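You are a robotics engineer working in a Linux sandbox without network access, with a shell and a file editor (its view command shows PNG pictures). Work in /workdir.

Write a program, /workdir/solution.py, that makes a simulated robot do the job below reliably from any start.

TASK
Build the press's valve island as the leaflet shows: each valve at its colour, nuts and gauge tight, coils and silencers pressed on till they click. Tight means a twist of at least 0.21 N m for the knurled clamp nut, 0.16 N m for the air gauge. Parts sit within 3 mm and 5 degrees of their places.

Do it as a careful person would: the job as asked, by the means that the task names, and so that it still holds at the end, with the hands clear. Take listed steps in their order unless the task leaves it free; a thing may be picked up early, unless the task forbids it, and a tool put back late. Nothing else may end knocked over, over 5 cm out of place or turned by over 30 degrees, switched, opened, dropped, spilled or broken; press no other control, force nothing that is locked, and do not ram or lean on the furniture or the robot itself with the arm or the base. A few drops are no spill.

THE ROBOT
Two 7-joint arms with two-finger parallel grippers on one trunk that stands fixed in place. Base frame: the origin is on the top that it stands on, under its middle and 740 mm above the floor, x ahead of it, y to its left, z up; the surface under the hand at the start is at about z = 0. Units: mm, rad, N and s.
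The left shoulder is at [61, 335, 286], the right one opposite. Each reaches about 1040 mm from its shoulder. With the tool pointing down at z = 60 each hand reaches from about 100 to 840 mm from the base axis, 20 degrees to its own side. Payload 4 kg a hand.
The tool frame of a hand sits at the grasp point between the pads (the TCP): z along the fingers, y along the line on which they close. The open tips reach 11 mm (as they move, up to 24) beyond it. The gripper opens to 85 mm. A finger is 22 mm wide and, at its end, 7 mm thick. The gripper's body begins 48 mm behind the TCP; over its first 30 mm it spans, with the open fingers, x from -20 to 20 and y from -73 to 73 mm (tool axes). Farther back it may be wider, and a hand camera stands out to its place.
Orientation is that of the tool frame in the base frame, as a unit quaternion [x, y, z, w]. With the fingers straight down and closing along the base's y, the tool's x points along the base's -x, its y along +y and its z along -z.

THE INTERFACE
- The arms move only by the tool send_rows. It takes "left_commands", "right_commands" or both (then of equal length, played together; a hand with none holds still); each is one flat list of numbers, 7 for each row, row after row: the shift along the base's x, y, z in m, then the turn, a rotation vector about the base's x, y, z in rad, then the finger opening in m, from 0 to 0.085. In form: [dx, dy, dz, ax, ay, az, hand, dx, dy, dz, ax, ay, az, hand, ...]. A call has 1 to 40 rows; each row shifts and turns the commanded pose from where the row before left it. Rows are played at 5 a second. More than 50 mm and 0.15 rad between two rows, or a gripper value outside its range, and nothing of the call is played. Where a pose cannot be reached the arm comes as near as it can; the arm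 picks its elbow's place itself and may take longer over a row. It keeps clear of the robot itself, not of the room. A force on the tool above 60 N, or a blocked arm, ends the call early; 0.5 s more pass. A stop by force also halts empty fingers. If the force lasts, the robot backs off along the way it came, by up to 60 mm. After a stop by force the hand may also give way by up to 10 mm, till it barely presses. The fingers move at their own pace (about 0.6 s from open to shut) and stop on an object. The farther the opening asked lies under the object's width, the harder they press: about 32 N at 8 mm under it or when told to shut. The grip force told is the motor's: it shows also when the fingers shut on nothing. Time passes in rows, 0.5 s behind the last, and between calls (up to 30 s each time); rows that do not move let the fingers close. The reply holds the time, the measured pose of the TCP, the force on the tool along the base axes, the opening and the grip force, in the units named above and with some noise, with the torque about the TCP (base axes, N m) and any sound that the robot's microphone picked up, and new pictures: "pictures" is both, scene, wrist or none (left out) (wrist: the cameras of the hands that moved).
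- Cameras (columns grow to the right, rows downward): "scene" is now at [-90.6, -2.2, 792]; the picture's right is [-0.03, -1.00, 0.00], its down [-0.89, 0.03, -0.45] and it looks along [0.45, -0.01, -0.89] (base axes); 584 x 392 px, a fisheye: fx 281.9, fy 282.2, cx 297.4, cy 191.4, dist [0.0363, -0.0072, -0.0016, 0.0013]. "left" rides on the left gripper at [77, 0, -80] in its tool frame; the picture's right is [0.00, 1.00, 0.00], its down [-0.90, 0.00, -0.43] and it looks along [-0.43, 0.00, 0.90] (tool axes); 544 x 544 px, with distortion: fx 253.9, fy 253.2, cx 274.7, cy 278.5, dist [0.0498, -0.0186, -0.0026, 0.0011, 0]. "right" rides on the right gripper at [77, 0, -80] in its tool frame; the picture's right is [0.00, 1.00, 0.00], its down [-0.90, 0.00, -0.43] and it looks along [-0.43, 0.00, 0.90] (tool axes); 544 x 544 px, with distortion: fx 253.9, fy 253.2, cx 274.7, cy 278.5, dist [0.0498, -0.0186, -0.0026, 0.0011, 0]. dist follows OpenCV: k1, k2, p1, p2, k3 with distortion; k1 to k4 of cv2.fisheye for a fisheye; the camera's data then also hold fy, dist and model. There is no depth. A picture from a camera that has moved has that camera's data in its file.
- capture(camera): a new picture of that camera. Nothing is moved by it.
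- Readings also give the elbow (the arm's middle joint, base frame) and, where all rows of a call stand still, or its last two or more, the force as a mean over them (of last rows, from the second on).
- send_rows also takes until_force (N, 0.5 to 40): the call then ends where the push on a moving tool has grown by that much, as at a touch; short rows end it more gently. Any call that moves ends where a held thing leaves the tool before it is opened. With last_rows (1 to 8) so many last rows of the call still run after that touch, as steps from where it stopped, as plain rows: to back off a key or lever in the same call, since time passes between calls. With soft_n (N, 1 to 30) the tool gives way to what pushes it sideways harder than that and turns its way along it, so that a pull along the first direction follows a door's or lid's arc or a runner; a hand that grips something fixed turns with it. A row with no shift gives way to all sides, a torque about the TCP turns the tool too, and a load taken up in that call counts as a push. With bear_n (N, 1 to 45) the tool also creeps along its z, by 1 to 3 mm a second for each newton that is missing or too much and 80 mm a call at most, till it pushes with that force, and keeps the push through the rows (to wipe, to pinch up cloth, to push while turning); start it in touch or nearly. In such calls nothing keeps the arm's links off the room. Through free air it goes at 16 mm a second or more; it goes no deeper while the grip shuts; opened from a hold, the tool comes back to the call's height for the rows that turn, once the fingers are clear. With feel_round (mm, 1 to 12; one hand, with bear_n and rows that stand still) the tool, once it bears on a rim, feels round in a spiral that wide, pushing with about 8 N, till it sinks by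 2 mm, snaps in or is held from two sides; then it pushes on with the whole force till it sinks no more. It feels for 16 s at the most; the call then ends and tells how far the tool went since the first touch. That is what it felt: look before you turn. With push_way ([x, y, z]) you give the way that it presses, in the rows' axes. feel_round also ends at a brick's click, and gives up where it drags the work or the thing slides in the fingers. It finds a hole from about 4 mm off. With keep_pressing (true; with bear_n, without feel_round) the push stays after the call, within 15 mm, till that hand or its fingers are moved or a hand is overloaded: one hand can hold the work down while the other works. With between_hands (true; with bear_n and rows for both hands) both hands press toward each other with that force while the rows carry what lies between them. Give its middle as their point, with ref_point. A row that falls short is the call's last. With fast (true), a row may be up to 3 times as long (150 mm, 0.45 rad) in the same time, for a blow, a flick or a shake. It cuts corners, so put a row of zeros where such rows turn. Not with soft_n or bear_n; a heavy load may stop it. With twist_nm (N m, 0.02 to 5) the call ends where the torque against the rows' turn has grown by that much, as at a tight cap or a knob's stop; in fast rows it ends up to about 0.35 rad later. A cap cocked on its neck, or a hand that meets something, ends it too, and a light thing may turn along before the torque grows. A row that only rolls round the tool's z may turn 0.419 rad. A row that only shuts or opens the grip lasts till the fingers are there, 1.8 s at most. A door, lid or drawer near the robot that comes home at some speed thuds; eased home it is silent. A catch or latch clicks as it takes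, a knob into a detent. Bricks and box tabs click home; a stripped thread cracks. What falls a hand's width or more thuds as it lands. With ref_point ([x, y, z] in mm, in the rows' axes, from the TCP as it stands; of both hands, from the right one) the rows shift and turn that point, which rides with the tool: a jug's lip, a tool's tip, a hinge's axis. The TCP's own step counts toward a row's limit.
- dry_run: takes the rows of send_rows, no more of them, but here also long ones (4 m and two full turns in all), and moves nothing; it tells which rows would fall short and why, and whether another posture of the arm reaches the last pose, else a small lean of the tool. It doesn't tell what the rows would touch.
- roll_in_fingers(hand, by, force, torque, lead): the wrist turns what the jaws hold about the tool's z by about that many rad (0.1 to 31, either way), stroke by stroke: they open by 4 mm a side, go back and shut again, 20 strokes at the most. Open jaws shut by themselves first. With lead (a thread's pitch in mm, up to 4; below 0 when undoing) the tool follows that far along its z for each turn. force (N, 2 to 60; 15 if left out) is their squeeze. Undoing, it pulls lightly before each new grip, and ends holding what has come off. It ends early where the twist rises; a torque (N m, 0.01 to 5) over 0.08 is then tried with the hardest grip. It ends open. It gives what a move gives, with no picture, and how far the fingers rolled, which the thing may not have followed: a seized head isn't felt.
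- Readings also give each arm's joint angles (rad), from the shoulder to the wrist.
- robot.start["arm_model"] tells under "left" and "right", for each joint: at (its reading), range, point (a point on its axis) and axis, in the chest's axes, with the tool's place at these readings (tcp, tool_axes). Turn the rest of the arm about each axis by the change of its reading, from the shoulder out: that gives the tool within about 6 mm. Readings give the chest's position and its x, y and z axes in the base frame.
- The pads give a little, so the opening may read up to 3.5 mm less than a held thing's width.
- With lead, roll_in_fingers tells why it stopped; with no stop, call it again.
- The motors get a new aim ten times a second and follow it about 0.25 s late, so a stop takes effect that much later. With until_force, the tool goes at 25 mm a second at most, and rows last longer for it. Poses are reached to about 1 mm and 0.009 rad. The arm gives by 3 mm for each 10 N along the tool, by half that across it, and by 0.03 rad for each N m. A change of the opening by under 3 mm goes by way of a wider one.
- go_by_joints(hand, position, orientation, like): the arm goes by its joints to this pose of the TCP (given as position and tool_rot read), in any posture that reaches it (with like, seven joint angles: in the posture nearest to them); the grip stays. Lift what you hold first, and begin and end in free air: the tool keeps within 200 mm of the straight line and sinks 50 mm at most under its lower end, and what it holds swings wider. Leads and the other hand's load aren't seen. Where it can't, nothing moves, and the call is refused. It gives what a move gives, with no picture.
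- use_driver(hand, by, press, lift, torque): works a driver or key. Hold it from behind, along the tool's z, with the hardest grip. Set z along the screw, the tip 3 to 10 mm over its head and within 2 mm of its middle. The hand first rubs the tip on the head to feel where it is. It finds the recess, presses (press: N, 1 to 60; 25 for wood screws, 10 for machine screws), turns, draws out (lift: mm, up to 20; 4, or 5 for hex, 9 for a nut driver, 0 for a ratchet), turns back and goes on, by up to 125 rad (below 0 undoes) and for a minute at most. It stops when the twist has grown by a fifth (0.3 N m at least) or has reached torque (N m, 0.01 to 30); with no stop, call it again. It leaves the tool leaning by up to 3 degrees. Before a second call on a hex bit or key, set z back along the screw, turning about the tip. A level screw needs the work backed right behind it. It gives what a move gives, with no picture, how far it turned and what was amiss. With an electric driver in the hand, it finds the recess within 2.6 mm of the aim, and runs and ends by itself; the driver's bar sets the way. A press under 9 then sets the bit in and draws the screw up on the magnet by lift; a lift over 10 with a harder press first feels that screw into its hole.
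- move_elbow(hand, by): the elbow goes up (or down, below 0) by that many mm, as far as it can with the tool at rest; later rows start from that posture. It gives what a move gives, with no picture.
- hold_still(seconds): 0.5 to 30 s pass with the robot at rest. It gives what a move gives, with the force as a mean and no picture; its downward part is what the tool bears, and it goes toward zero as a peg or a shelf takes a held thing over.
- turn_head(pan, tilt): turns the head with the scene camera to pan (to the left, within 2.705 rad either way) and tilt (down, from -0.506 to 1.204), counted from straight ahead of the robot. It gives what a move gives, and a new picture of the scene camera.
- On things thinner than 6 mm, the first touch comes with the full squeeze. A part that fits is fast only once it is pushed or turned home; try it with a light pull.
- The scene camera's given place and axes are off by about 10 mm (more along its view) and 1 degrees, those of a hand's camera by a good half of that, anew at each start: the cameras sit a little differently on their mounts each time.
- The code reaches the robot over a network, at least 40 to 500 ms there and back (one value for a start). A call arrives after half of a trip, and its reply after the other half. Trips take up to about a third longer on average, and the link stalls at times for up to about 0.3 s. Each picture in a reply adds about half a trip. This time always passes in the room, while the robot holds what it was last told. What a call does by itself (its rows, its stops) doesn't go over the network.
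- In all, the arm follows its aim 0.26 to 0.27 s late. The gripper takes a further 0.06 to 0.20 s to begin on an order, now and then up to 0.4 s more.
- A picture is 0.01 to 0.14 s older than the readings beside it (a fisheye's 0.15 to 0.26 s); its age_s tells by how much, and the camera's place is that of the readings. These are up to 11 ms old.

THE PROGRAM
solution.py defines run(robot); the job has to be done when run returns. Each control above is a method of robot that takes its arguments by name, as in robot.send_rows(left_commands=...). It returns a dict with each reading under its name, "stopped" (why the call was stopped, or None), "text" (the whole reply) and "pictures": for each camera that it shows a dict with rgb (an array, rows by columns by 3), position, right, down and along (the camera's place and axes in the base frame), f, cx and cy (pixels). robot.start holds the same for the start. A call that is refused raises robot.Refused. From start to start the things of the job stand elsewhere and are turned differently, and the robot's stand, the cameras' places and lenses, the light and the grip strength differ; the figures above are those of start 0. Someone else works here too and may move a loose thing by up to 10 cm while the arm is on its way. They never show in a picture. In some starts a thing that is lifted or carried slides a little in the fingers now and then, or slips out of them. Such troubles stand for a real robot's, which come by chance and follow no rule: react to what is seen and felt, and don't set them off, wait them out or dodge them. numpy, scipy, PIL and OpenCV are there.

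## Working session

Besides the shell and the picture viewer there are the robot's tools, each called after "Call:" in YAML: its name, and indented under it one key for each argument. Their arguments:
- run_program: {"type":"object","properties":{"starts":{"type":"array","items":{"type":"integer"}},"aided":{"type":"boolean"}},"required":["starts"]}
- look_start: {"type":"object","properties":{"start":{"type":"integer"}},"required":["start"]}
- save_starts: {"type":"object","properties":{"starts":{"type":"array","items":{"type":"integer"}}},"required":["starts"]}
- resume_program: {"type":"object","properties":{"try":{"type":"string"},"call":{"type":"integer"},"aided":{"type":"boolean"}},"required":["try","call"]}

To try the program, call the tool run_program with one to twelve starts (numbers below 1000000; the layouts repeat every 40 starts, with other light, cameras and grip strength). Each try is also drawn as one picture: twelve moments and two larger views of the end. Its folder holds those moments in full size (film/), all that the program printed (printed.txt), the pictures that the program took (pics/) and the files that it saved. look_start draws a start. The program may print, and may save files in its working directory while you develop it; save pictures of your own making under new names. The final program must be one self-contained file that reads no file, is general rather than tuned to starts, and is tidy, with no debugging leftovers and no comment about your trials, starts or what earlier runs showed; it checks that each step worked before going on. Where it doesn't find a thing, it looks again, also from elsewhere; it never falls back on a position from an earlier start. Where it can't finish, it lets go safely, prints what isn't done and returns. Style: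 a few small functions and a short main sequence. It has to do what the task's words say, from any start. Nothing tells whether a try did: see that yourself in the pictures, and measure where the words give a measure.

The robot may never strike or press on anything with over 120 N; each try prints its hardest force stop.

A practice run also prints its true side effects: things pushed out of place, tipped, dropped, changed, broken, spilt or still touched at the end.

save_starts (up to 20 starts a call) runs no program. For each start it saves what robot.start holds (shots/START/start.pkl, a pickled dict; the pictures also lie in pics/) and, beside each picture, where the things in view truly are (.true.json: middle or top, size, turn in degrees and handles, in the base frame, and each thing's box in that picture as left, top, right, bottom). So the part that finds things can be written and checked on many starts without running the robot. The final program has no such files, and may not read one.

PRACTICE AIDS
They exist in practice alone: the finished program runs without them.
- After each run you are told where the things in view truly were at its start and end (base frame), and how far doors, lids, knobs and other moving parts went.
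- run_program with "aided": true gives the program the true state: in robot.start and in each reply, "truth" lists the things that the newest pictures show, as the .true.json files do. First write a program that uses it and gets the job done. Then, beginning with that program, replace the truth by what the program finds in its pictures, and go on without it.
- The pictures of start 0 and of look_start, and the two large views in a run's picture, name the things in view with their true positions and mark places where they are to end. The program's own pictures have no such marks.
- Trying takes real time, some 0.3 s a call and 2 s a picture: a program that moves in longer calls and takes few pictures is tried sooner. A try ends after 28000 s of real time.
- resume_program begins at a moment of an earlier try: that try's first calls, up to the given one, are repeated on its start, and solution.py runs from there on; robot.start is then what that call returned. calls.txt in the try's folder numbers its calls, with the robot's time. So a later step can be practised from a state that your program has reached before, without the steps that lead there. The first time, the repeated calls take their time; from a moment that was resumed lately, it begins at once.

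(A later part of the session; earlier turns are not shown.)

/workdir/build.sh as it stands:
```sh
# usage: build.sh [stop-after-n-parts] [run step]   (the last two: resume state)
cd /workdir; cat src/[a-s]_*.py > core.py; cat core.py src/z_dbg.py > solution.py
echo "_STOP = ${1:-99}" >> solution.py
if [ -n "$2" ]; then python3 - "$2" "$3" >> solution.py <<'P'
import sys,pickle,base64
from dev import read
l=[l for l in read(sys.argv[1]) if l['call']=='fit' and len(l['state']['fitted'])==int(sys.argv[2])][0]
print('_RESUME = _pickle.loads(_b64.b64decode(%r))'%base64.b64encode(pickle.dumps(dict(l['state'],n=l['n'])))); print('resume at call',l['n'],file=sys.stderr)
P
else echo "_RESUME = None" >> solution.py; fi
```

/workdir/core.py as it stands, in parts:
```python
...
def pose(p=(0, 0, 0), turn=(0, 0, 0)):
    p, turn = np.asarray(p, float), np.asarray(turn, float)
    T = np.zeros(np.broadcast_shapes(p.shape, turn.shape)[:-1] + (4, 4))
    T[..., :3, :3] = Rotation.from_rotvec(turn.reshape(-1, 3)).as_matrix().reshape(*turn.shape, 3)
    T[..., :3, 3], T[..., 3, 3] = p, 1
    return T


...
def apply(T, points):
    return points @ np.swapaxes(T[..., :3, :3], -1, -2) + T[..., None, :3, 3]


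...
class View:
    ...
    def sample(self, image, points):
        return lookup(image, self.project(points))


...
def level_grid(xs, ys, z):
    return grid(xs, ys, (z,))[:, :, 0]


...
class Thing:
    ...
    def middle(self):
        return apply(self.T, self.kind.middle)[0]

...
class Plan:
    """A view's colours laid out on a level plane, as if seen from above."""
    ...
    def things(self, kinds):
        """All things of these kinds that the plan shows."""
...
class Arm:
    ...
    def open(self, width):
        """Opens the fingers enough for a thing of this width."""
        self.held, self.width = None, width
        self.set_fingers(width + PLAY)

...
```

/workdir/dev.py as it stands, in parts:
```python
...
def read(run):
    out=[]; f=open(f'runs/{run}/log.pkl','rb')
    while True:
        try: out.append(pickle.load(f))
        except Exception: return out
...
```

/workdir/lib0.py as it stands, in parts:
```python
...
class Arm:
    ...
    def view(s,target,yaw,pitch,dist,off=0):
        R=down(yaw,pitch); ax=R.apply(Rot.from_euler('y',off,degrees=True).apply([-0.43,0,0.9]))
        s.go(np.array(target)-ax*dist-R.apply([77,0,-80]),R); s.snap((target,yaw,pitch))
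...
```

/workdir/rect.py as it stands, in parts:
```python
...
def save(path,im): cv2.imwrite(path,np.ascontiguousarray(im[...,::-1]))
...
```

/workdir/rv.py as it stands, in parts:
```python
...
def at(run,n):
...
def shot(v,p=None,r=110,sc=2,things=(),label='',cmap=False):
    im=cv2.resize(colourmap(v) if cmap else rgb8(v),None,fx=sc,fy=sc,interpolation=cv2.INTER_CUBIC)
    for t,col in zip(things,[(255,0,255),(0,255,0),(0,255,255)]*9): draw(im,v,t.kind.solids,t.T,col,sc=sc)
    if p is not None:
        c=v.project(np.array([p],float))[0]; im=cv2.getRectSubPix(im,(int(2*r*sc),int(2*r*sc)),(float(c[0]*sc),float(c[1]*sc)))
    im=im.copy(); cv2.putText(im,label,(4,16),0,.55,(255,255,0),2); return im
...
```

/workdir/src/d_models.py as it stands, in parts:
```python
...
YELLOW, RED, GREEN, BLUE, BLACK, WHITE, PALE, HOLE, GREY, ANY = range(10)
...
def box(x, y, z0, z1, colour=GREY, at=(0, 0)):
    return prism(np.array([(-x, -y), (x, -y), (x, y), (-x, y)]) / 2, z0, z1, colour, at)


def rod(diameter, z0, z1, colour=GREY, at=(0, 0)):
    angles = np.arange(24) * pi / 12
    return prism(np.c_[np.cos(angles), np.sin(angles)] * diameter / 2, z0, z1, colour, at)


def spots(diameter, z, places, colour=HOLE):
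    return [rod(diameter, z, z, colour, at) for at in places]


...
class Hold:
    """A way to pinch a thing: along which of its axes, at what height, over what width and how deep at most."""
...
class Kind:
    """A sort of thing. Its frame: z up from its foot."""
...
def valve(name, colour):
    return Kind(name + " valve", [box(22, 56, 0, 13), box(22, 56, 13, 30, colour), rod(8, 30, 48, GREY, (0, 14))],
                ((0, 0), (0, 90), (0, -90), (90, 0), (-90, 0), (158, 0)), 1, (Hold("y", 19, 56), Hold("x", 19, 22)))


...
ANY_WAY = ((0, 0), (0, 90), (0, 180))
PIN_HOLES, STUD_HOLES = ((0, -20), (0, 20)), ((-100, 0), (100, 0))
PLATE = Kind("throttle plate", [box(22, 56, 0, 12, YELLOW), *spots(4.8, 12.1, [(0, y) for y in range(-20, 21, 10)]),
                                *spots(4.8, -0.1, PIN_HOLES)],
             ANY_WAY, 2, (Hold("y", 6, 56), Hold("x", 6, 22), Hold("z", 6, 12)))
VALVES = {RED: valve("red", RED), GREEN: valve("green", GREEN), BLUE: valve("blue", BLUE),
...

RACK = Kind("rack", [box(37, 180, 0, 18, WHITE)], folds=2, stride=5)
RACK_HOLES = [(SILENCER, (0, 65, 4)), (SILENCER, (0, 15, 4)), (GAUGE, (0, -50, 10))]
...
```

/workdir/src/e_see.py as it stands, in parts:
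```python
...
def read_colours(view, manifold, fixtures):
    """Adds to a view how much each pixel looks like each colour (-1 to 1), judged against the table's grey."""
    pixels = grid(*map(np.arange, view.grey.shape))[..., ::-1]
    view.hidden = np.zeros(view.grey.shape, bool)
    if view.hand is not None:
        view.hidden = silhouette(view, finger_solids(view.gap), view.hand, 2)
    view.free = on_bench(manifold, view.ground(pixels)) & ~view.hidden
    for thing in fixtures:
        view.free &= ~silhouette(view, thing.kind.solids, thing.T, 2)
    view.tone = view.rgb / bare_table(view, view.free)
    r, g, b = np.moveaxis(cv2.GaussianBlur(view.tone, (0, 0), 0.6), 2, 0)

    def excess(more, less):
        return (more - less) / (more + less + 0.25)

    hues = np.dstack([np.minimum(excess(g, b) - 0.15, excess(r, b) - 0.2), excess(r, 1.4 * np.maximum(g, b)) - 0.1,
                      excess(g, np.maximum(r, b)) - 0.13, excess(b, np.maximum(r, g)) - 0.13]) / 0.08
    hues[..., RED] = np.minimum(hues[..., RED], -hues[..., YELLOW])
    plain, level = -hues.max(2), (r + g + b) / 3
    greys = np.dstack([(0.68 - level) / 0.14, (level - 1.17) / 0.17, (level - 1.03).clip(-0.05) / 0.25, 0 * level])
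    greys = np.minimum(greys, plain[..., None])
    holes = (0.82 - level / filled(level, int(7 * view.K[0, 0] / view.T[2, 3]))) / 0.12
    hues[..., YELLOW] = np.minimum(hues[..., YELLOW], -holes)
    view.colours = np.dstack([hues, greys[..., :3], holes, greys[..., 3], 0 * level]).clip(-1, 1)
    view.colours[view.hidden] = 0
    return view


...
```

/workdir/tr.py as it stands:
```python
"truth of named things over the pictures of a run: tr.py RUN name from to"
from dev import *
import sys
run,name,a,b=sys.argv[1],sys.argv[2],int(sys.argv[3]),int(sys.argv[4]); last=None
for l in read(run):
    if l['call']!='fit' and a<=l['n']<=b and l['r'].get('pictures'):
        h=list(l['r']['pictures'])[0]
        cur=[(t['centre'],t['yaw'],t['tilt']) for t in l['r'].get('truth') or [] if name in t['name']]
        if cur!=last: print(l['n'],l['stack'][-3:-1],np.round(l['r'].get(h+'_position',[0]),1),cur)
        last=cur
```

```bash
cd /workdir && sed -n 266,310p runs/015_start22/log.txt | cut -c1-230; python3 tr.py 015_start22 "green" 196 351 | head; grep -n "#7[0-9] \|#8[0-9] " runs/015_start2/log.txt | cut -c1-200; python3 tr.py 015_start2 "plate" 71 104 | head
```

```text
FIT 7 green valve call 196 t 689
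 plan green valve (403.9 579.0 0.0 y66 t0) q0.84 left w 56 (403.9 579.0 33.3 y66 t-0)
   #197 692s l travel.swing n0  (435.0 278.9 174.1 y-12 t-5) F[0, 0, -1] g65.7 q[0.2, 0.4, 0.0, 1.9, 0.1, 1.0, 0.0] 
   #198 695s l travel.swing n0  (391.2 570.4 205.7 y66 t-0) F[0, 0, 0] g66.4 q[-0.6, 0.3, 0.0, 1.8, -0.0, 1.0, -0.5] 
   #199 697s l travel.swing n0  (403.8 578.7 144.8 y66 t-0) F[1, 0, 0] g66.1 q[-0.6, 0.5, 0.0, 1.8, -0.0, 0.9, -0.5] 
   #200 698s l look.look n2  (403.7 578.7 145.3 y66 t-0) F[0, 0, 0] g66.1  PIC
 seen greenV 402,579 t0 q0.91
 plan green valve (402.3 579.3 0.0 y66 t0) q0.91 left w 56 (402.3 579.3 33.3 y66 t-0)
   #201 700s l settle.shift n1  (402.2 579.8 145.0 y67 t-0) F[-1, -1, 0] g66.1 
   #202 706s l settle.shift n23 until=5 (402.6 579.3 31.8 y66 t-0) F[-1, 0, 0] g66.1 
   #203 707s l look.look n2  (402.8 579.5 32.2 y66 t-0) F[0, 0, -1] g66.1  PIC
 exam pick (403.1 579.7 0.0 y66 t0) q0.53 moved [0.8, 0.3, 0.0]
   #204 708s l settle.shift n1 until=5 (402.7 579.2 33.6 y66 t-0) F[0, 0, 0] g66.3 
   #205 710s l grip.set_fingers n3  (402.8 579.3 33.7 y66 t-0) F[0, -1, 0] g55.9 
   #206 712s l settle.shift n5  (398.7 581.4 159.9 y66 t-0) F[0, -1, 0] g46.2 ): the held thing left the tool; the commanded pose is now the measured one
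TROUBLE Slipped it slipped out of the fingers
   #207 714s l open.set_fingers n3  (398.7 581.3 159.9 y66 t-0) F[0, 0, -1] g66.0 
   #208 716s l open.set_fingers n3  (398.7 581.4 159.9 y66 t-0) F[0, 0, 0] g85.0 
   #209 718s l travel.swing n0  (381.0 549.5 260.2 y60 t-0) F[-1, -1, 0] g85.0 q[-0.6, 0.2, 0.0, 1.7, -0.0, 1.2, -0.4] 
   #210 719s l look.look n2  (381.1 549.7 259.8 y60 t-0) F[1, 0, -1] g85.0  PIC
 seen yellowV 414,350 t0 q1.00; greenV 466,574 t89 q0.91; coil 253,441 t89 q0.85
 plan green valve (470.0 550.5 11.0 y98 t90) q0.91 left w 56 (466.7 574.0 25.1 y98 t-30)
   #211 723s l travel.swing n0  (440.5 528.1 139.7 y60 t-0) F[0, -1, 0] g85.0 q[-0.5, 0.5, -0.0, 1.8, 0.0, 0.8, -0.6] 
   #212 724s l look.look n2  (440.1 528.1 139.8 y60 t-0) F[0, 0, 0] g85.0  PIC
 seen greenV 466,574 t89 q0.98
 plan green valve (469.8 550.9 11.0 y99 t90) q0.98 left w 56 (466.2 574.3 25.1 y99 t-30)
   #213 727s l open.set_fingers n3  (440.0 528.1 139.7 y60 t-0) F[0, 0, 0] g65.9 
   #214 729s l travel.swing n0  (466.3 574.4 148.0 y99 t-30) F[-1, -1, 0] g65.9 q[-0.8, 0.8, 0.0, 1.4, -0.4, 1.3, -0.7] 
   #215 735s l settle.shift n25 until=5 (466.1 574.5 25.1 y99 t-30) F[0, -1, 0] g65.9 
   #216 736s l look.look n2  (466.0 574.5 25.4 y99 t-30) F[1, 0, 1] g65.9  PIC
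 exam pick (470.1 550.7 11.0 y99 t90) q0.94 moved [0.3, -0.2, -0.0]
   #217 738s l grip.set_fingers n3  (466.0 574.5 25.4 y99 t-30) F[0, 0, 0] g56.1 
   #218 740s l settle.shift n5  (466.0 575.3 150.0 y99 t-30) F[1, 0, -1] g56.1 
   #219 741s l look.look n2  (465.8 575.2 150.0 y99 t-30) F[1, 0, -1] g56.1  PIC
 held (469.5 551.4 135.5 y120 t90) q0.88 in hand [7.1, 0.0, 12.6]
TROUBLE Failed no hand can get there
   #220 743s l look.look n2  (465.8 575.1 149.9 y99 t-30) F[0, -1, 0] g56.1  PIC
 held (469.5 551.2 135.3 y107 t90) q0.89 in hand [7.1, 0.0, 12.6]
TROUBLE Failed no hand can get there
   #221 746s l look.look n2  (465.8 575.2 149.9 y99 t-30) F[0, 1, -1] g56.1  PIC
 held (469.5 551.3 135.3 y104 t90) q0.89 in hand [7.1, 0.0, 12.6]
TROUBLE Failed no hand can get there
   #222 748s l look.look n2  (465.8 575.1 149.9 y99 t-30) F[-1, 0, 0] g56.1  PIC
 held (469.5 551.1 135.2 y102 t89) q0.89 in hand [7.0, 0.0, 12.6]
TROUBLE Failed no hand can get there
196 ['find_on_seat', 'look'] [275.6  60.5 147.1] [([402.0, 579.0, 24.0], 66.0, 0)]
210 ['observe', 'look'] [381.1 549.7 259.8] [([466.0, 577.0, 11.0], -57.0, 90)]
219 ['follow_held', 'look'] [465.8 575.2 150. ] [([465.0, 577.0, 136.0], -167.0, 90)]
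220 ['follow_held', 'look'] [465.8 575.1 149.9] [([465.0, 577.0, 136.0], -165.0, 90)]
223 ['follow_held', 'look'] [465.8 575.1 149.9] [([465.0, 577.0, 136.0], -166.0, 90)]
224 ['follow_held', 'look'] [465.8 575.1 149.9] [([465.0, 577.0, 136.0], -165.0, 90)]
226 ['follow_held', 'look'] [465.8 575.1 149.9] [([465.0, 577.0, 136.0], -164.0, 90)]
227 ['follow_held', 'look'] [465.8 575.2 149.9] [([465.0, 577.0, 136.0], -165.0, 90)]
228 ['follow_held', 'look'] [465.8 575.1 149.9] [([465.0, 577.0, 136.0], -164.0, 90)]
229 ['follow_held', 'look'] [465.8 575.1 149.9] [([465.0, 577.0, 136.0], -165.0, 90)]
88:   #70 323s r settle.shift n3  (274.7 155.0 149.0 y-38 t-0) F[0, 0, 1] g50.2 
89:   #71 324s r look.look n2  (274.8 154.9 148.6 y-38 t-0) F[0, 0, 1] g50.2  PIC
93:   #72 327s r open.set_fingers n3  (274.8 154.9 148.7 y-38 t-0) F[-1, 0, -1] g66.3 
94:   #73 330s r travel.swing n0  (457.3 40.1 145.4 y-103 t-0) F[0, 0, -1] g66.3 q[0.8, 0.7, 0.0, 1.4, -0.0, 1.1, -2.5] 
95:   #74 331s r look.look n2  (457.1 40.2 145.6 y-103 t-0) F[0, 1, 0] g66.3  PIC
98:   #75 339s r settle.shift n25 until=5 (456.6 40.0 22.8 y-103 t-0) F[0, 0, 0] g66.3 
99:   #76 340s r look.look n2  (456.6 40.0 22.8 y-103 t-0) F[0, 1, 0] g66.3  PIC
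101:   #77 342s r grip.set_fingers n3  (456.5 40.0 22.7 y-103 t-0) F[0, -1, 0] g56.3 
102:   #78 343s r settle.shift n5  (457.4 39.9 146.8 y-103 t-0) F[0, 0, 0] g56.3 
103:   #79 345s r travel.swing n0  (274.4 60.3 147.7 y-90 t-0) F[-1, 0, 0] g46.3 q[1.1, 0.5, 0.0, 1.8, -0.0, 0.9, -2.6] ): the held thing left the tool; the commanded pose is now the measured one
105:   #80 347s r open.set_fingers n3  (274.4 60.3 147.7 y-90 t-0) F[-1, 0, 0] g66.4 
106:   #81 348s r look.look n2  (274.4 60.3 147.8 y-90 t-0) F[0, 1, 0] g66.4  PIC
108:   #82 350s r open.set_fingers n3  (274.4 60.3 147.7 y-90 t-0) F[0, 0, 0] g85.3 
109:   #83 352s r travel.swing n0  (264.9 95.3 259.9 y-75 t-0) F[1, 0, 0] g85.3 q[1.1, 0.4, 0.0, 1.5, 0.0, 1.2, -2.4] 
110:   #84 353s r look.look n2  (264.8 95.3 259.9 y-75 t-0) F[0, 0, 0] g85.3  PIC
113:   #85 361s r travel.swing n0  (467.8 -350.4 305.7 y-28 t-0) F[1, 0, 0] g85.3 q[-0.0, 0.2, 0.0, 1.6, -0.0, 1.3, -0.4] 
114:   #86 368s r travel.swing n0  (175.9 -649.6 340.5 y19 t-0) F[1, -1, 0] g85.3 q[-1.1, 0.1, 0.1, 1.7, -0.0, 1.4, 1.6] 
115:   #87 369s l open.set_fingers n3  (176.1 650.3 339.5 y-19 t-0) F[-1, 1, -1] g66.4 
116:   #88 372s l travel.swing n0  (480.8 517.5 145.1 y-75 t-0) F[1, 0, 0] g66.4 q[-0.4, 0.5, 0.0, 1.7, 0.0, 0.9, 1.7] 
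117:   #89 373s l look.look n2  (480.2 518.1 145.3 y-75 t-0) F[0, 0, 0] g66.4  PIC
71 ['find_on_seat', 'look'] [274.8 154.9 148.6] []
74 ['observe', 'look'] [457.1  40.2 145.6] [([457.0, 40.0, 6.0], 77.0, 0), ([546.0, 195.0, 6.0], -55.0, 0)]
81 ['find_on_seat', 'look'] [274.4  60.3 147.8] [([429.0, 70.0, 11.0], -144.0, 90), ([546.0, 195.0, 6.0], -55.0, 0), ([193.0, 400.0, 6.0], -81.0, 0)]
89 ['observe', 'look'] [480.2 518.1 145.3] [([480.0, 518.0, 6.0], -75.0, 0), ([429.0, 70.0, 11.0], -144.0, 90), ([546.0, 195.0, 6.0], -55.0, 0), ([193.0, 400.0, 6.0], -81.0, 0)]
97 ['follow_held', 'look'] [274.8  60.5 147.5] [([275.0, 61.0, 131.0], -90.0, 1), ([429.0, 70.0, 11.0], -144.0, 90), ([546.0, 195.0, 6.0], -55.0, 0), ([193.0, 400.0, 6.0], -81.0, 0)]
101 ['follow_held', 'look'] [274.6  59.2  56.5] [([275.0, 60.0, 40.0], -90.0, 1), ([429.0, 70.0, 11.0], -144.0, 90), ([546.0, 195.0, 6.0], -55.0, 0), ([193.0, 400.0, 6.0], -81.0, 0)]
104 ['find_on_seat', 'look'] [276.4  60.7 144.8] [([274.0, 60.0, 40.0], -90.0, 0), ([429.0, 70.0, 11.0], -144.0, 90), ([546.0, 195.0, 6.0], -55.0, 0), ([193.0, 400.0, 6.0], -81.0, 0)]
```

```bash
cd /workdir && python3 - <<'E'
import re
p='src/d_models.py'; s=open(p).read()
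s=s.replace('[box(22, 56, 0, 13), box(22, 56, 13, 30, colour), rod(8, 30, 48, GREY, (0, 14))]','[box(21.2, 55.2, 0, 13), box(21.2, 55.2, 13, 28.4, colour), rod(8.4, 28.4, 47.6, GREY, (0, 14))]')
s=s.replace('[box(22, 56, 0, 12, YELLOW), *spots(4.8, 12.1, [(0, y) for y in range(-20, 21, 10)]),\n                                *spots(4.8, -0.1, PIN_HOLES)]','[box(21.5, 55.5, 0, 12, YELLOW), *spots(5.2, 12.1, [(0, y) for y in range(-20, 21, 10)]),\n                                *spots(5.2, -0.1, PIN_HOLES)]')
open(p,'w').write(s)
E
sh build.sh; time python3 t21.py '015*' | cut -c1-170; sed -n '/^FIT 10/,$p' runs/015_start2/log.txt | head -34 | cut -c1-260
```

```text
start11 67 gauge w40 l60 true [ 1.8 -0.2  1.2] 0 prior tilt 0 q0.39 est [1.3 0.  1.3] 5 q0.86
start12 59 gauge w40 l0 true [ 0.9 -0.4  0.7] 0 prior tilt 0 q0.10 est [-0.  -0.1  2.2] 0 q0.73
start12 199 valve w56 l15 true [-2.1  0.4  0.9] 90 prior tilt 90 q0.78 est [-0.2 -0.  -0.2] 0 q1.00
start12 215 valve w56 l0 true [-2.9  0.  -0.4] 90 prior tilt 90 q0.47 est [ 0.   0.  -2.2] 4 q1.00
start12 230 valve w56 l0 true [-2.   0.2 -0.3] 90 prior tilt 90 q0.46 est [-0.2  0.  -1.9] 4 q1.00
start12 249 valve w56 l15 true [-3.1 -0.3  0.4] 90 prior tilt 90 q0.02 est [-0.4 -0.  -1.9] 2 q1.00
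start12 265 valve w56 l0 true [-2.  -0.4  0.1] 90 prior tilt 90 q0.48 est [ 0.1  0.  -1.9] 4 q1.00
start12 279 valve w56 l0 true [-2.1 -0.3 -0. ] 90 prior tilt 90 q0.47 est [ 0.   0.  -2.1] 4 q1.00
start12 294 valve w56 l0 true [-2.4  0.   0.4] 90 prior tilt 90 q0.47 est [ 0.1  0.  -2.2] 4 q1.00
start12 313 valve w56 l0 true [-2.9  0.5  0. ] 90 prior tilt 90 q0.47 est [-0.2  0.  -1.8] 4 q1.00
start12 331 valve w56 l15 true [-1.6  0.5  0.1] 90 prior tilt 90 q0.25 est [-1.  0. -1.] 3 q1.00
start12 350 valve w56 l0 true [-2.6  0.1 -0.1] 90 prior tilt 90 q0.47 est [ 0.1 -0.  -2.2] 4 q1.00
start2 97 plate w56 l0 true [-0.5 -0.2 -0. ] 1 prior tilt 0 q0.48 est [-0.4 -0.1 -0.4] 0 q1.00
start2 176 plate w56 l0 true [-1.1 -0.5 -0.6] 180 prior tilt 0 q0.33 est [-0.5 -0.  -0.4] 0 q1.00
start2 262 valve w56 l0 true None None prior tilt 0 q0.50 est [-0.5 -0.1 -1.3] 3 q0.94
start22 61 gauge w40 l0 true [ 0.5 -0.8  0.2] 1 prior tilt 0 q0.31 est [-0.  0.  0.] 0 q0.30
start22 219 valve w56 l30 true [ 1.7 -0.5 -1.4] 90 prior tilt 90 q0.58 est [ 0.3 -0.   0.4] 2 q0.88
start3 58 gauge w40 l0 true [-0.2 -0.1 -0.3] 1 prior tilt 0 q0.64 est [ 0.  -0.   0.1] 0 q0.64
start3 169 valve w56 l0 true [-2.4 -0.1  3. ] 1 prior tilt 0 q0.59 est [-1.3  0.   2.7] 2 q0.87
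start8 69 gauge w40 l45 true [-0.1 -0.   0.3] 180 prior tilt 180 q0.88 est [-0.4 -0.   0.9] 2 q0.97
start8 240 valve w22 l30 true [-2.8  0.3  1.3] 1 prior tilt 0 q0.74 est [-0.1  0.2 -0. ] 0 q0.85
start8 278 valve w56 l15 true [-2.2 -0.2  1.3] 0 prior tilt 0 q0.84 est [-0.2 -0.  -0.2] 0 q0.92
start9 64 gauge w40 l0 true [ 0.7 -0.1 -0.1] 1 prior tilt 0 q0.54 est [ 0.  -0.1  0.1] 0 q0.55
FIT 10 clamp nut call 352 t 996
 plan clamp nut (474.4 -83.6 0.1 y0 t0) q0.80 left w 28 (474.4 -83.6 27.5 y-105 t-0)
   #353 1000s l open.set_fingers n3  (259.4 -0.1 150.4 y-90 t-0) F[0, -1, 0] g37.9 
   #354 1003s l travel.swing n0  (474.5 -83.6 149.3 y-105 t-0) F[0, 0, -1] g37.9 q[0.8, 0.8, -0.0, 1.2, 0.0, 1.2, 1.0] 
   #355 1004s l look.look n2  (474.2 -83.5 149.5 y-105 t-0) F[0, -1, 0] g37.9  PIC
 seen silencer 355,-175 t89 q0.86; nut 474,-84 t0 q0.94
 plan clamp nut (474.7 -84.1 0.1 y0 t0) q0.94 left w 28 (474.7 -84.1 27.5 y-105 t-0)
   #356 1012s l settle.shift n25 until=5 (474.4 -84.2 27.4 y-105 t-0) F[1, 1, 0] g37.9 
   #357 1013s l look.look n2  (474.4 -84.5 28.2 y-105 t-0) F[-1, 1, -1] g37.9  PIC
 exam pick (475.1 -83.9 0.1 y0 t0) q0.85 moved [0.4, 0.2, 0.0]
   #358 1014s l settle.shift n1 until=5 (475.0 -83.5 26.6 y-105 t-0) F[0, 0, -1] g37.9 
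   #359 1016s l grip.set_fingers n3  (474.9 -83.5 26.5 y-105 t-0) F[0, 0, 0] g27.5 
   #360 1018s l settle.shift n5  (474.5 -82.9 150.8 y-105 t-0) F[0, 0, 0] g27.5 
   #361 1021s l travel.swing n0  (261.0 100.4 152.0 y-165 t-0) F[0, 0, 0] g27.5 q[0.9, 0.2, 0.0, 2.2, -0.0, 0.7, 2.0] 
   #362 1022s l look.look n2  (261.2 100.4 151.8 y-165 t-0) F[0, 0, -1] g27.5  PIC
 held (260.7 100.3 125.3 y-60 t0) q0.85 in hand [0.5, -0.0, 19.5]
   #363 1024s l settle.shift n5 until=5 (260.7 100.8 127.0 y-165 t-0) F[0, 1, 0] g27.5 
   #364 1025s l settle.shift n1 until=5 (261.8 100.7 127.9 y-165 t-0) F[1, 0, -2] g27.5 
   #365 1026s l settle.shift n1 until=5 (261.4 100.6 127.5 y-165 t-0) F[1, 0, 0] g27.5 
   #366 1028s l push_home.shift n12 until=4 (261.5 100.1 117.9 y-165 t-0) F[0, 2, 0] g27.2 the commanded pose now lies on the row's line, as far along as the tool got
   #367 1029s l look.look n2  (261.5 100.1 117.9 y-165 t-0) F[0, 2, 0] g27.2  PIC
 held (261.1 99.9 91.3 y-60 t0) q0.96 in hand [0.5, -0.1, 19.6]
   #368 1093s l fit.screw n0 by=31 force=15 torqu=0.3 lead=1.25 (260.7 99.7 115.0 y65 t-0) F[0, 0, 1] g41.0 ['fingers rolled: 14.835', 'strokes: 6']
   #369 1165s l fit.screw n0 by=31 force=15 torqu=0.3 lead=1.25 (261.1 100.0 111.5 y65 t-0) F[0, 0, 0] g40.9 ['fingers rolled: 15.708', 'strokes: 6']
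   #370 1238s l fit.screw n0 by=31 force=15 torqu=0.3 lead=1.25 (261.6 100.5 108.5 y64 t-1) F[0, -1, 0] g40.9 ['fingers rolled: 15.708', 'strokes: 6']
   #371 1290s l fit.screw n0 by=31 force=15 torqu=0.3 lead=1.25 (261.5 99.7 105.4 y-171 t-1) F[-1, -1, 0] g40.9 the twist at the wrist rose to the torque asked for['fingers rolled: 8.29', 'strokes: 5']
   #372 1291s l open.set_fingers n3  (261.4 99.7 105.3 y-171 t-1) F[0, 0, -1] g38.1 
   #373 1292s l settle.shift n2  (260.2 98.1 150.5 y-171 t-1) F[0, 0, 0] g38.1 
   #374 1293s l look.look n2  (260.2 98.2 150.1 y-171 t-1) F[0, 0, 0] g38.1  PIC
 onseat None
 plan clamp nut (565.9 -325.7 0.1 y0 t0) q0.94 right w 28 (565.0 -329.1 29.5 y-105 t-15)
   #375 1298s l travel.swing n0  (392.6 391.4 238.2 y-95 t-1) F[0, 0, 0] g38.1 q[-0.2, 0.2, -0.0, 1.9, 0.0, 1.1, 1.8] 
   #376 1301s l travel.swing n0  (175.7 650.6 340.4 y-20 t-0) F[0, -2, 0] g38.1 q[-1.2, 0.1, 0.1, 1.7, -0.0, 1.4, 1.6] 
   #377 1302s r open.set_fingers n3  (176.4 -650.0 340.3 y19 t-0) F[0, 0, 0] g38.4 
real	0m46.154s
user	0m44.753s
sys	0m2.040s
```

```bash
cd /workdir && python3 t21.py '015*' all | grep -v start12 | cut -c1-170; python3 tr.py 015_start2 plate 149 186 | cut -c1-200
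```

```text
start11 67 gauge w40 l60 true [ 1.8 -0.2  1.2] 0 prior tilt 0 q0.39 est [1.3 0.  1.3] 5 q0.86
start11 100 plate w56 l0 true [-0.2 -0.3 -0.2] 0 prior tilt 0 q0.99 est [-0.1  0.1 -0.1] 0 q1.00
start11 127 plate w22 l15 true [-0.2 -0.5  0.3] 0 prior tilt 0 q0.99 est [ 0.  -0.1  0. ] 0 q0.99
start11 144 plate w56 l0 true [-0.4 -0.1 -0.6] 0 prior tilt 0 q0.96 est [-0.2  0.1 -0.2] 0 q0.96
start11 185 plate w22 l0 true [0.8 0.4 0.1] 0 prior tilt 0 q0.98 est [-0. -0. -0.] 0 q0.98
start11 201 plate w56 l0 true [-0.4  0.5 -0.3] 0 prior tilt 0 q1.00 est [-0.1 -0.  -0. ] 0 q1.00
start2 62 gauge w40 l0 true [-0.2 -0.2 -0.1] 0 prior tilt 0 q0.81 est [-0.1 -0.  -0. ] 0 q0.81
start2 97 plate w56 l0 true [-0.5 -0.2 -0. ] 1 prior tilt 0 q0.48 est [-0.4 -0.1 -0.4] 0 q1.00
start2 113 plate w56 l0 true [-0.6  0.5 -0.2] 1 prior tilt 0 q1.00 est [-0.1 -0.1 -0. ] 0 q1.00
start2 139 plate w56 l15 true [-0.4 -0.1 -0.4] 0 prior tilt 0 q1.00 est [-0.  0. -0.] 0 q1.00
start2 159 plate w12 l15 true [ 0.4  0.2 -0.4] 90 prior tilt 90 q1.00 est [0. 0. 0.] 0 q1.00
start2 176 plate w56 l0 true [-1.1 -0.5 -0.6] 180 prior tilt 0 q0.33 est [-0.5 -0.  -0.4] 0 q1.00
start2 198 valve w22 l0 true None None prior tilt 0 q0.82 est [-0.1 -0.1 -0. ] 0 q0.85
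start2 218 valve w56 l0 true None None prior tilt 0 q0.79 est [ 0.2 -0.   0.2] 0 q0.81
start2 242 valve w56 l0 true None None prior tilt 0 q0.88 est [-0.1 -0.1 -0.1] 0 q0.88
start2 262 valve w56 l0 true None None prior tilt 0 q0.50 est [-0.5 -0.1 -1.3] 3 q0.94
start2 311 valve w56 l0 true [-1.4 -0.2 -0.5] 0 prior tilt 0 q0.94 est [-0.1 -0.  -0.1] 0 q0.94
start2 344 bar w18 l0 true [ 0.3 -0.   0.2] 0 prior tilt 0 q0.78 est [-0.1 -0.1  0. ] 0 q0.87
start2 362 nut w28 l0 true [-0.2 -0.4  0.3] 1 prior tilt 0 q0.86 est [ 0.  -0.   0.1] 0 q0.85
start22 61 gauge w40 l0 true [ 0.5 -0.8  0.2] 1 prior tilt 0 q0.31 est [-0.  0.  0.] 0 q0.30
start22 80 plate w56 l0 true [-0.3 -0.  -0. ] 0 prior tilt 0 q1.00 est [-0.   0.1 -0. ] 0 q1.00
start22 105 plate w56 l0 true [ 0.3  0.3 -0.5] 0 prior tilt 0 q1.00 est [ 0.1 -0.   0.1] 0 q1.00
start22 120 plate w56 l0 true [0.1 0.6 0.2] 0 prior tilt 0 q0.98 est [-0.1 -0.  -0.1] 0 q0.98
start22 136 plate w56 l15 true [-0.2 -0.2  0.1] 0 prior tilt 0 q0.97 est [-0. -0. -0.] 0 q0.97
start22 159 valve w56 l0 true [ 0.  -0.4 -0.3] 0 prior tilt 0 q0.92 est [ 0. -0. -0.] 0 q0.92
start22 182 valve w56 l0 true [-0.8 -0.4 -0.5] 0 prior tilt 0 q0.91 est [0. 0. 0.] 0 q0.90
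start22 219 valve w56 l30 true [ 1.7 -0.5 -1.4] 90 prior tilt 90 q0.58 est [ 0.3 -0.   0.4] 2 q0.88
start3 58 gauge w40 l0 true [-0.2 -0.1 -0.3] 1 prior tilt 0 q0.64 est [ 0.  -0.   0.1] 0 q0.64
start3 75 plate w56 l0 true [0.5 0.1 0.3] 0 prior tilt 0 q1.00 est [-0.1  0.1 -0.1] 0 q1.00
start3 96 plate w56 l0 true [0.5 0.1 0. ] 0 prior tilt 0 q1.00 est [-0.1 -0.  -0. ] 0 q1.00
start3 118 plate w56 l0 true [-0.4  0.3 -0. ] 0 prior tilt 0 q0.96 est [0.  0.1 0. ] 0 q0.95
start3 136 plate w56 l0 true [ 0.5 -0.3  0.1] 0 prior tilt 0 q0.88 est [0.1 0.1 0.1] 0 q0.90
start3 169 valve w56 l0 true [-2.4 -0.1  3. ] 1 prior tilt 0 q0.59 est [-1.3  0.   2.7] 2 q0.87
start3 225 valve w22 l0 true [0.2 0.4 0. ] 0 prior tilt 0 q0.81 est [0.1 0.1 0.1] 0 q0.88
start8 69 gauge w40 l45 true [-0.1 -0.   0.3] 180 prior tilt 180 q0.88 est [-0.4 -0.   0.9] 2 q0.97
start8 89 gauge w40 l45 true [0.1 0.2 0. ] 2 prior tilt 0 q0.83 est [-0.1 -0.   0. ] 0 q0.85
start8 123 plate w56 l0 true [-0.2 -0.5 -0. ] 0 prior tilt 0 q1.00 est [-0.1  0.  -0.1] 0 q1.00
start8 141 plate w56 l0 true [-0.7 -0.   0.1] 1 prior tilt 0 q1.00 est [-0.3  0.  -0.2] 0 q1.00
start8 156 plate w56 l0 true [-0.4  0.2 -0.9] 0 prior tilt 0 q0.96 est [-0.3  0.1 -0.2] 0 q1.00
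start8 175 plate w56 l0 true [-0.7 -0.2  0.2] 0 prior tilt 0 q0.92 est [-0.   0.1  0. ] 0 q0.92
start8 194 valve w56 l0 true [-0.5  0.2 -0.5] 0 prior tilt 0 q0.88 est [0.1 0.  0.1] 0 q0.89
start8 215 valve w56 l0 true [-0.7  0.1 -0.1] 0 prior tilt 0 q0.88 est [0.2 0.1 0.2] 0 q0.88
start8 240 valve w22 l30 true [-2.8  0.3  1.3] 1 prior tilt 0 q0.74 est [-0.1  0.2 -0. ] 0 q0.85
start8 257 valve w56 l0 true [-0.9  0.2 -0.3] 0 prior tilt 0 q0.81 est [0.2 0.  0.1] 0 q0.90
start8 278 valve w56 l15 true [-2.2 -0.2  1.3] 0 prior tilt 0 q0.84 est [-0.2 -0.  -0.2] 0 q0.92
start8 300 bar w18 l0 true [ 0.1  0.2 -0.2] 0 prior tilt 0 q0.72 est [-0.1  0.2  0.1] 0 q0.85
start9 64 gauge w40 l0 true [ 0.7 -0.1 -0.1] 1 prior tilt 0 q0.54 est [ 0.  -0.1  0.1] 0 q0.55
start9 89 plate w56 l0 true [-0.3 -0.2 -0. ] 0 prior tilt 0 q0.99 est [-0.2 -0.  -0.2] 0 q1.00
start9 112 plate w56 l0 true [ 0.3  0.4 -0.8] 0 prior tilt 0 q0.93 est [-0.2 -0.1 -0.2] 0 q0.97
start9 148 plate w56 l15 true [-1.  -0.1  0.5] 1 prior tilt 0 q0.97 est [-0.3 -0.  -0.2] 0 q1.00
start9 169 plate w22 l30 true [-0.4 -0.2  0. ] 0 prior tilt 0 q1.00 est [ 0.  -0.1  0. ] 0 q1.00
start9 190 plate w56 l0 true [ 0.4  0.1 -0. ] 0 prior tilt 0 q0.96 est [ 0.1 -0.1  0.1] 0 q0.97
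start9 208 valve w56 l0 true [-0.9  0.3 -0. ] 0 prior tilt 0 q0.92 est [ 0. -0.  0.] 0 q0.92
149 ['find_on_seat', 'look'] [274.4 -25.5 145.9] [([274.0, 60.0, 40.0], -90.0, 0), ([429.0, 70.0, 11.0], -144.0, 90), ([276.0, 20.0, 40.0], -90.0, 0), ([275.0, -20.0, 40.0], -91.0, 0)]
159 ['follow_held', 'look'] [427.1  74.2 158.2] [([274.0, 60.0, 40.0], -90.0, 0), ([427.0, 71.0, 137.0], 140.0, 90), ([276.0, 20.0, 40.0], -90.0, 0), ([275.0, -20.0, 40.0], -91.0, 0)]
166 ['observe', 'look'] [446.9  15.8 156.8] [([274.0, 60.0, 40.0], -90.0, 0), ([463.0, 37.0, 6.0], -128.0, 180), ([276.0, 20.0, 40.0], -90.0, 0)]
176 ['follow_held', 'look'] [275.5 -59.4 147.8] [([274.0, 60.0, 40.0], -90.0, 0), ([275.0, -61.0, 132.0], -90.0, 180), ([276.0, 20.0, 40.0], -90.0, 0), ([275.0, -20.0, 40.0], -91.0, 0)]
183 ['follow_held', 'look'] [275.4 -58.3  55.7] [([274.0, 60.0, 40.0], -90.0, 0), ([276.0, -59.0, 40.0], -90.0, 180), ([276.0, 20.0, 40.0], -90.0, 0), ([275.0, -20.0, 40.0], -91.0, 0)]
186 ['find_on_seat', 'look'] [276.6 -58.6 145.9] []
```

```bash
cd /workdir && cat > t23.py <<'E'
from rv import *
ims=[]
for run,n,p in (('015_start2',166,(463,37,12)),('015_start2',172,(463,37,12)),('015_start2',183,(276,-50,46)),('015_start2',186,(276,-40,46)),('015_start2',81,(429,70,12)),('015_start2',159,(427,71,137))):
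    try: b,v=at(run,n)
    except Exception as e: print(n,'none'); continue
    ims.append(shot(v,p,r=80,sc=3,label=str(n)))
save('pics/m.png',mont(ims,3))
E
grep -n "PIC" runs/015_start2/log.txt | awk -F'#' '{split($2,a," "); if (a[1]>149 && a[1]<187) print a[1]}' | tr '\n' ' '; python3 t23.py
```

```text
152 155 159 166 169 171 176 183 186 172 none
```

View /workdir/pics/m.png

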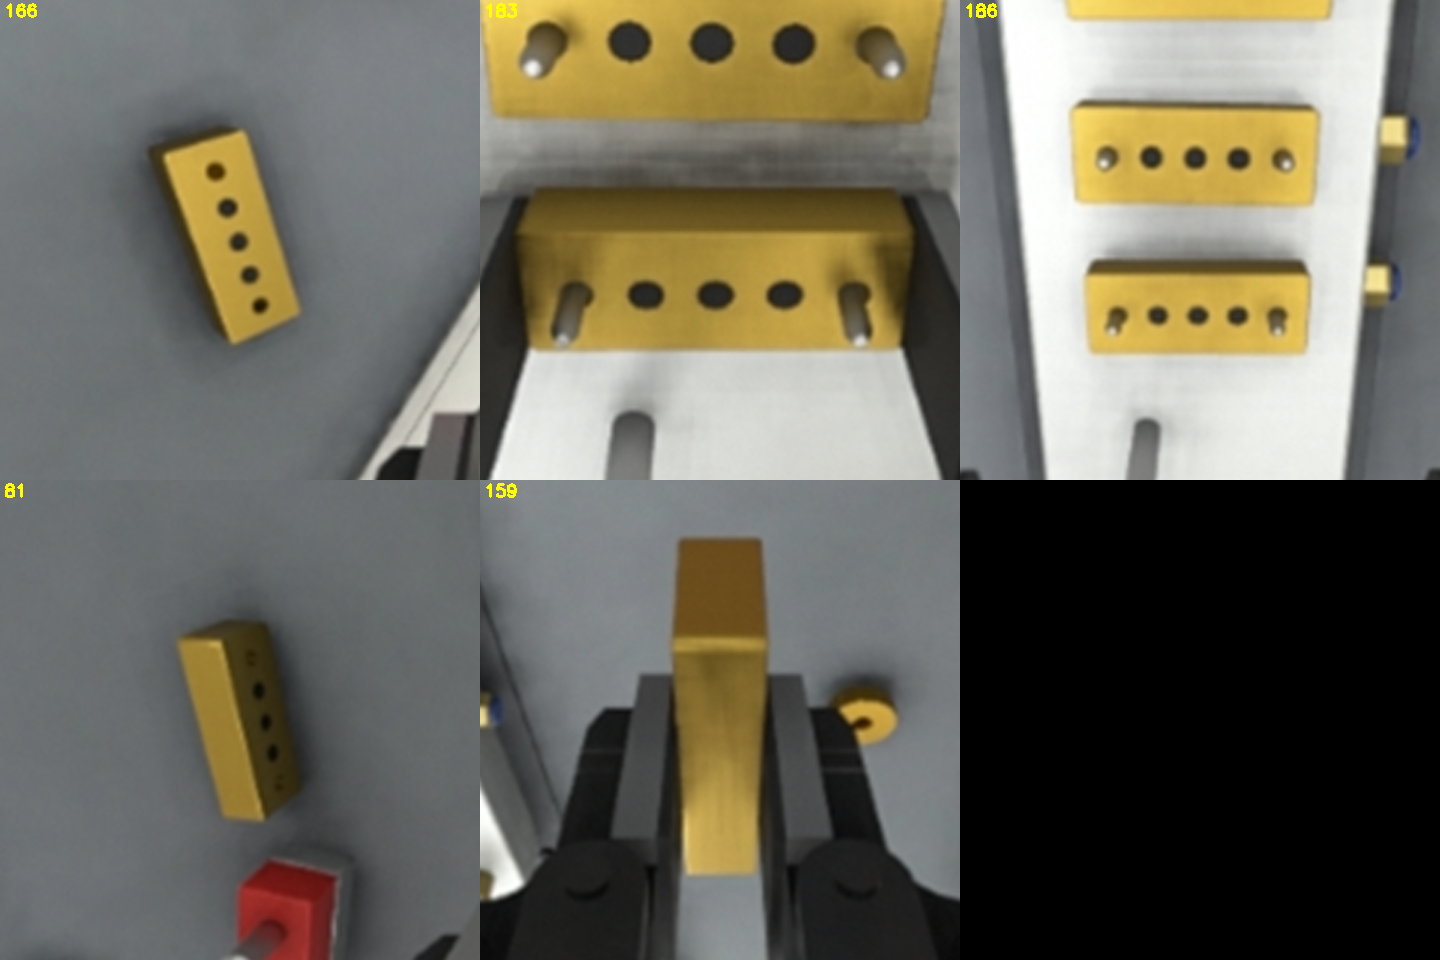

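```bash
cd /workdir && cat > t23.py <<'E'
from rv import *
ims=[]
for run,n in (('015_start11',153),('015_start11',221)):
    b,v=at(run,n); t=min(v.truth,key=lambda t:np.linalg.norm((t['centre']-b.arm.T[:3,3])[:2])); p=np.array(t['centre'])+(0,0,6)
    T=S.pose(p,(0,0,np.radians(t['yaw']))); pts=S.apply(T,S.level_grid((-7,7),(-24,-12,0,12,24),0))
    print(n,t['name'],v.sample(v.rgb,pts).round().reshape(-1,3).tolist(), (v.sample(v.rgb,pts)/v.sample(v.tone,pts))[0,0])
    ims+= [shot(v,p,r=80,sc=2,label=str(n)),shot(v,p,r=80,sc=2,cmap=True)]
for n in (40,42,46,48):
    b,v=at('015_start0',n); p=(355,-435,18)
    ims+= [shot(v,p,r=80,sc=2,label=str(n)),shot(v,p,r=80,sc=2,cmap=True)]
    print(n,[(t.middle.round(),round(t.quality,2),round(t.shown,2)) for t in S.Plan(v,v.free).things([S.RACK])])
save('pics/m.png',mont(ims,4))
E
python3 t23.py
```

```text
153 throttle plate [[255.0, 255.0, 201.0], [254.0, 254.0, 209.0], [255.0, 255.0, 209.0], [255.0, 255.0, 196.0], [253.0, 254.0, 168.0], [255.0, 254.0, 208.0], [255.0, 255.0, 215.0], [255.0, 255.0, 205.0], [255.0, 255.0, 188.0], [255.0, 255.0, 159.0]] [138.1 143.1 155.1]
221 throttle plate [[254.0, 255.0, 230.0], [254.0, 254.0, 225.0], [253.0, 254.0, 208.0], [254.0, 254.0, 189.0], [254.0, 255.0, 161.0], [255.0, 254.0, 222.0], [255.0, 254.0, 217.0], [255.0, 255.0, 196.0], [255.0, 255.0, 175.0], [255.0, 255.0, 159.0]] [169.7 176.8 191.3]
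40 []
42 []
46 []
48 [(array([ 353., -435.,    9.]), np.float64(0.68), np.float64(1.0))]
```

View /workdir/pics/m.png

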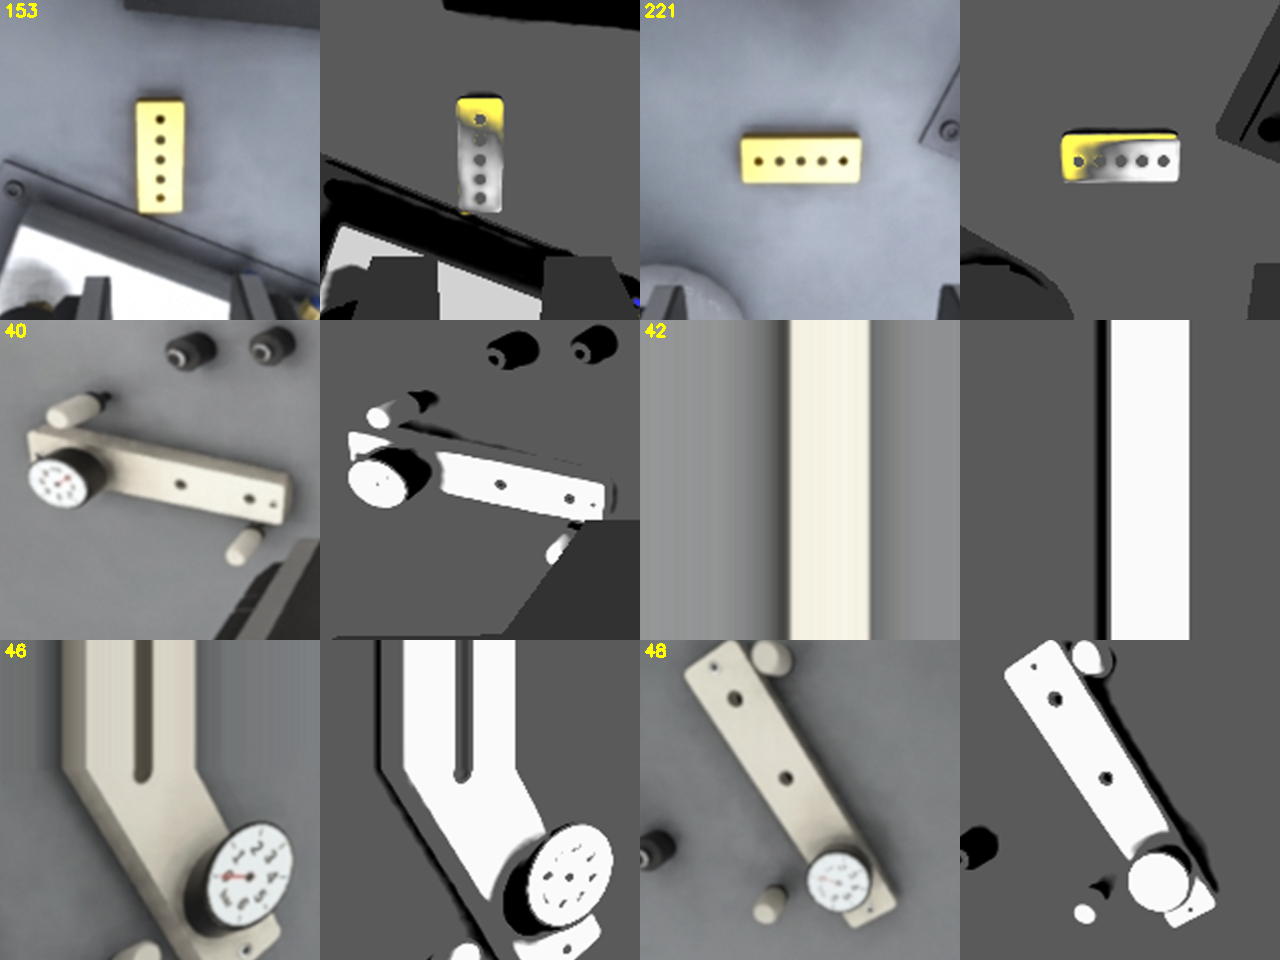

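```bash
cd /workdir && python3 - <<'E'
p='src/d_models.py'; s=open(p).read()
s=s.replace('''PIN_HOLES, STUD_HOLES = ((0, -20), (0, 20)), ((-100, 0), (100, 0))
PLATE = Kind("throttle plate", [box(21.5, 55.5, 0, 12, YELLOW), *spots(5.2, 12.1, [(0, y) for y in range(-20, 21, 10)]),
                                *spots(5.2, -0.1, PIN_HOLES)],
             ANY_WAY, 2, (Hold("y", 6, 56), Hold("x", 6, 22), Hold("z", 6, 12)))''','''PLATE_HOLES, STUD_HOLES = [(0, y) for y in range(-20, 21, 10)], ((-100, 0), (100, 0))
PLATE = Kind("throttle plate", [box(21.5, 55.5, 0, 12, YELLOW), *spots(5.2, 12.1, PLATE_HOLES),
                                *spots(5.2, -0.1, PLATE_HOLES)],
             ((0, 0), (0, 90), (90, 0)), 2, (Hold("y", 6, 56), Hold("x", 6, 22), Hold("z", 6, 12)), even=True)''')
s=s.replace('RACK = Kind("rack", [box(37, 180, 0, 18, WHITE)], folds=2, stride=5)','RACK = Kind("rack", [box(37, 180, 0, 17.9), box(37, 180, 18, 18, WHITE)], folds=2, stride=5)')
open(p,'w').write(s)
p='src/e_see.py'; s=open(p).read()
s=s.replace('''    holes = (0.82''','''    glaring = np.minimum((0.92 * g - b) / (0.08 * g + 1e-3), (250 - view.rgb[..., 2]) / 15).clip(0)
    hues[..., YELLOW] = np.where(view.rgb[..., :2].min(2) > 245, np.maximum(hues[..., YELLOW], glaring), hues[..., YELLOW])
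    holes = (0.82''')
open(p,'w').write(s)
E
sh build.sh; cat t13.py; cat > t24.py <<'E'
"rack detection over all observe pictures"
from rv import *
import glob
from multiprocessing import Pool
def one(run):
    out=[]
    L=[l for l in read(run) if l['call']!='fit' and l['r'].get('pictures') and 'survey' in l['stack']]
    for l in L:
        b,v=at(run,l['n']); want=b.manifold[:2,3]+(80,-335)
        out.append((l['n'],[('OK' if np.linalg.norm(t.middle[:2]-want)<8 else t.middle.round().tolist(),round(float(t.quality),2),round(float(t.shown),2)) for t in S.Plan(v,v.free).things([S.RACK])]))
    return run,[o for o in out if o[1]]
if __name__=='__main__':
  for r in Pool(2).imap(one,sorted(p.split('/')[1] for p in glob.glob('runs/01[45]*'))): print(r)
E
time python3 t24.py
```

```text
import core as S, numpy as np, pickle, time, sys
from dev import *
np.set_printoptions(suppress=True,linewidth=200)
def bench_for(s):
    V,M=calibrated(S,s); b=fakebench(S); m=S.locate_manifold(V[0]); b.leaflet=S.pose(-m[:3,3])@S.locate_leaflet(V[0],m); b.manifold=M
    return V,b
def see(b,v):
    b.arm.T=v.hand; b.arm.look=lambda: v
    return b.observe()
if __name__=='__main__':
  if len(sys.argv)>2:
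    s=int(sys.argv[1]); V,b=bench_for(s); TR=alltruth(V,s); ims=[]
    for i in map(int,sys.argv[2:]):
        v=V[i]; t0=time.time(); b.loose=[]; F=see(b,v); print('view',i,round(time.time()-t0,2)); im=rgb8(v)
        for t in F: print(describe(t,TR)[2]); draw(im,v,t.kind.solids,t.T)
        ims+=[im[::-1,::-1],colourmap(v)[::-1,::-1]]
    save('pics/m.png',mont(ims,4))
  else:
    for s in eval(sys.argv[1]):
        V,b=bench_for(s); TR=[m for m in alltruth(V,s) if m['name']!='leaflet']; ts=[]
        for i in (3,4,5,8,12,13,14,15,18):
            t0=time.time(); F=see(b,V[i]); ts.append(round(time.time()-t0,1))
            for t in F:
                ok,m,txt=describe(t,TR)
                if not ok and not (t.kind.name in ('air gauge','silencer') and not any(t.kind.name in m['name'] and np.linalg.norm(m['centre']-t.middle)<50 for m in TR) and 'near' in txt and float(txt.split()[-2])>40): print('  view',i,txt)
        D=[describe(t,TR) for t in b.loose]
        print('start',s,ts,b.rack and (b.rack.middle-b.manifold[:3,3]).round(1),len(TR),'found',sum(d[0] for d in D),'missing',[(m['name'],m['centre'],m['tilt']) for m in TR if not any(d[0] and d[1] is m for d in D)])
        for d in D:
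            if not d[0]: print('  final',d[2])
('014_start0', [(39, [('OK', 0.86, 0.97)]), (47, [('OK', 0.92, 1.0)])])
('014_start11', [(43, [('OK', 0.94, 1.0)]), (45, [('OK', 0.94, 1.0)]), (50, [('OK', 1.0, 1.0)])])
('014_start3', [(40, [('OK', 1.0, 1.0)]), (44, [('OK', 1.0, 0.92)]), (48, [('OK', 0.99, 1.0)])])
('014_start8', [(48, [('OK', 1.0, 1.0)])])
('015_start0', [(40, [('OK', 0.87, 0.97)]), (48, [('OK', 0.92, 1.0)])])
('015_start11', [(44, [('OK', 0.99, 1.0)]), (46, [('OK', 0.94, 1.0)]), (51, [('OK', 0.99, 1.0)])])
('015_start12', [(40, [('OK', 1.0, 0.95)]), (46, [('OK', 0.99, 1.0)]), (48, [('OK', 0.99, 1.0)])])
('015_start2', [(41, [('OK', 0.78, 1.0)]), (45, [('OK', 0.89, 1.0)]), (49, [('OK', 0.94, 1.0)])])
('015_start22', [(44, [('OK', 0.81, 0.86)]), (46, [('OK', 0.87, 1.0)]), (51, [('OK', 0.93, 1.0)])])
('015_start3', [(41, [('OK', 1.0, 1.0)]), (45, [('OK', 1.0, 0.92)]), (49, [('OK', 0.99, 1.0)])])
('015_start8', [(49, [('OK', 1.0, 1.0)])])
('015_start9', [(47, [('OK', 0.87, 1.0)]), (50, [('OK', 0.84, 0.96)]), (52, [('OK', 0.89, 1.0)])])
real	0m31.743s
user	0m55.193s
sys	0m4.406s
```

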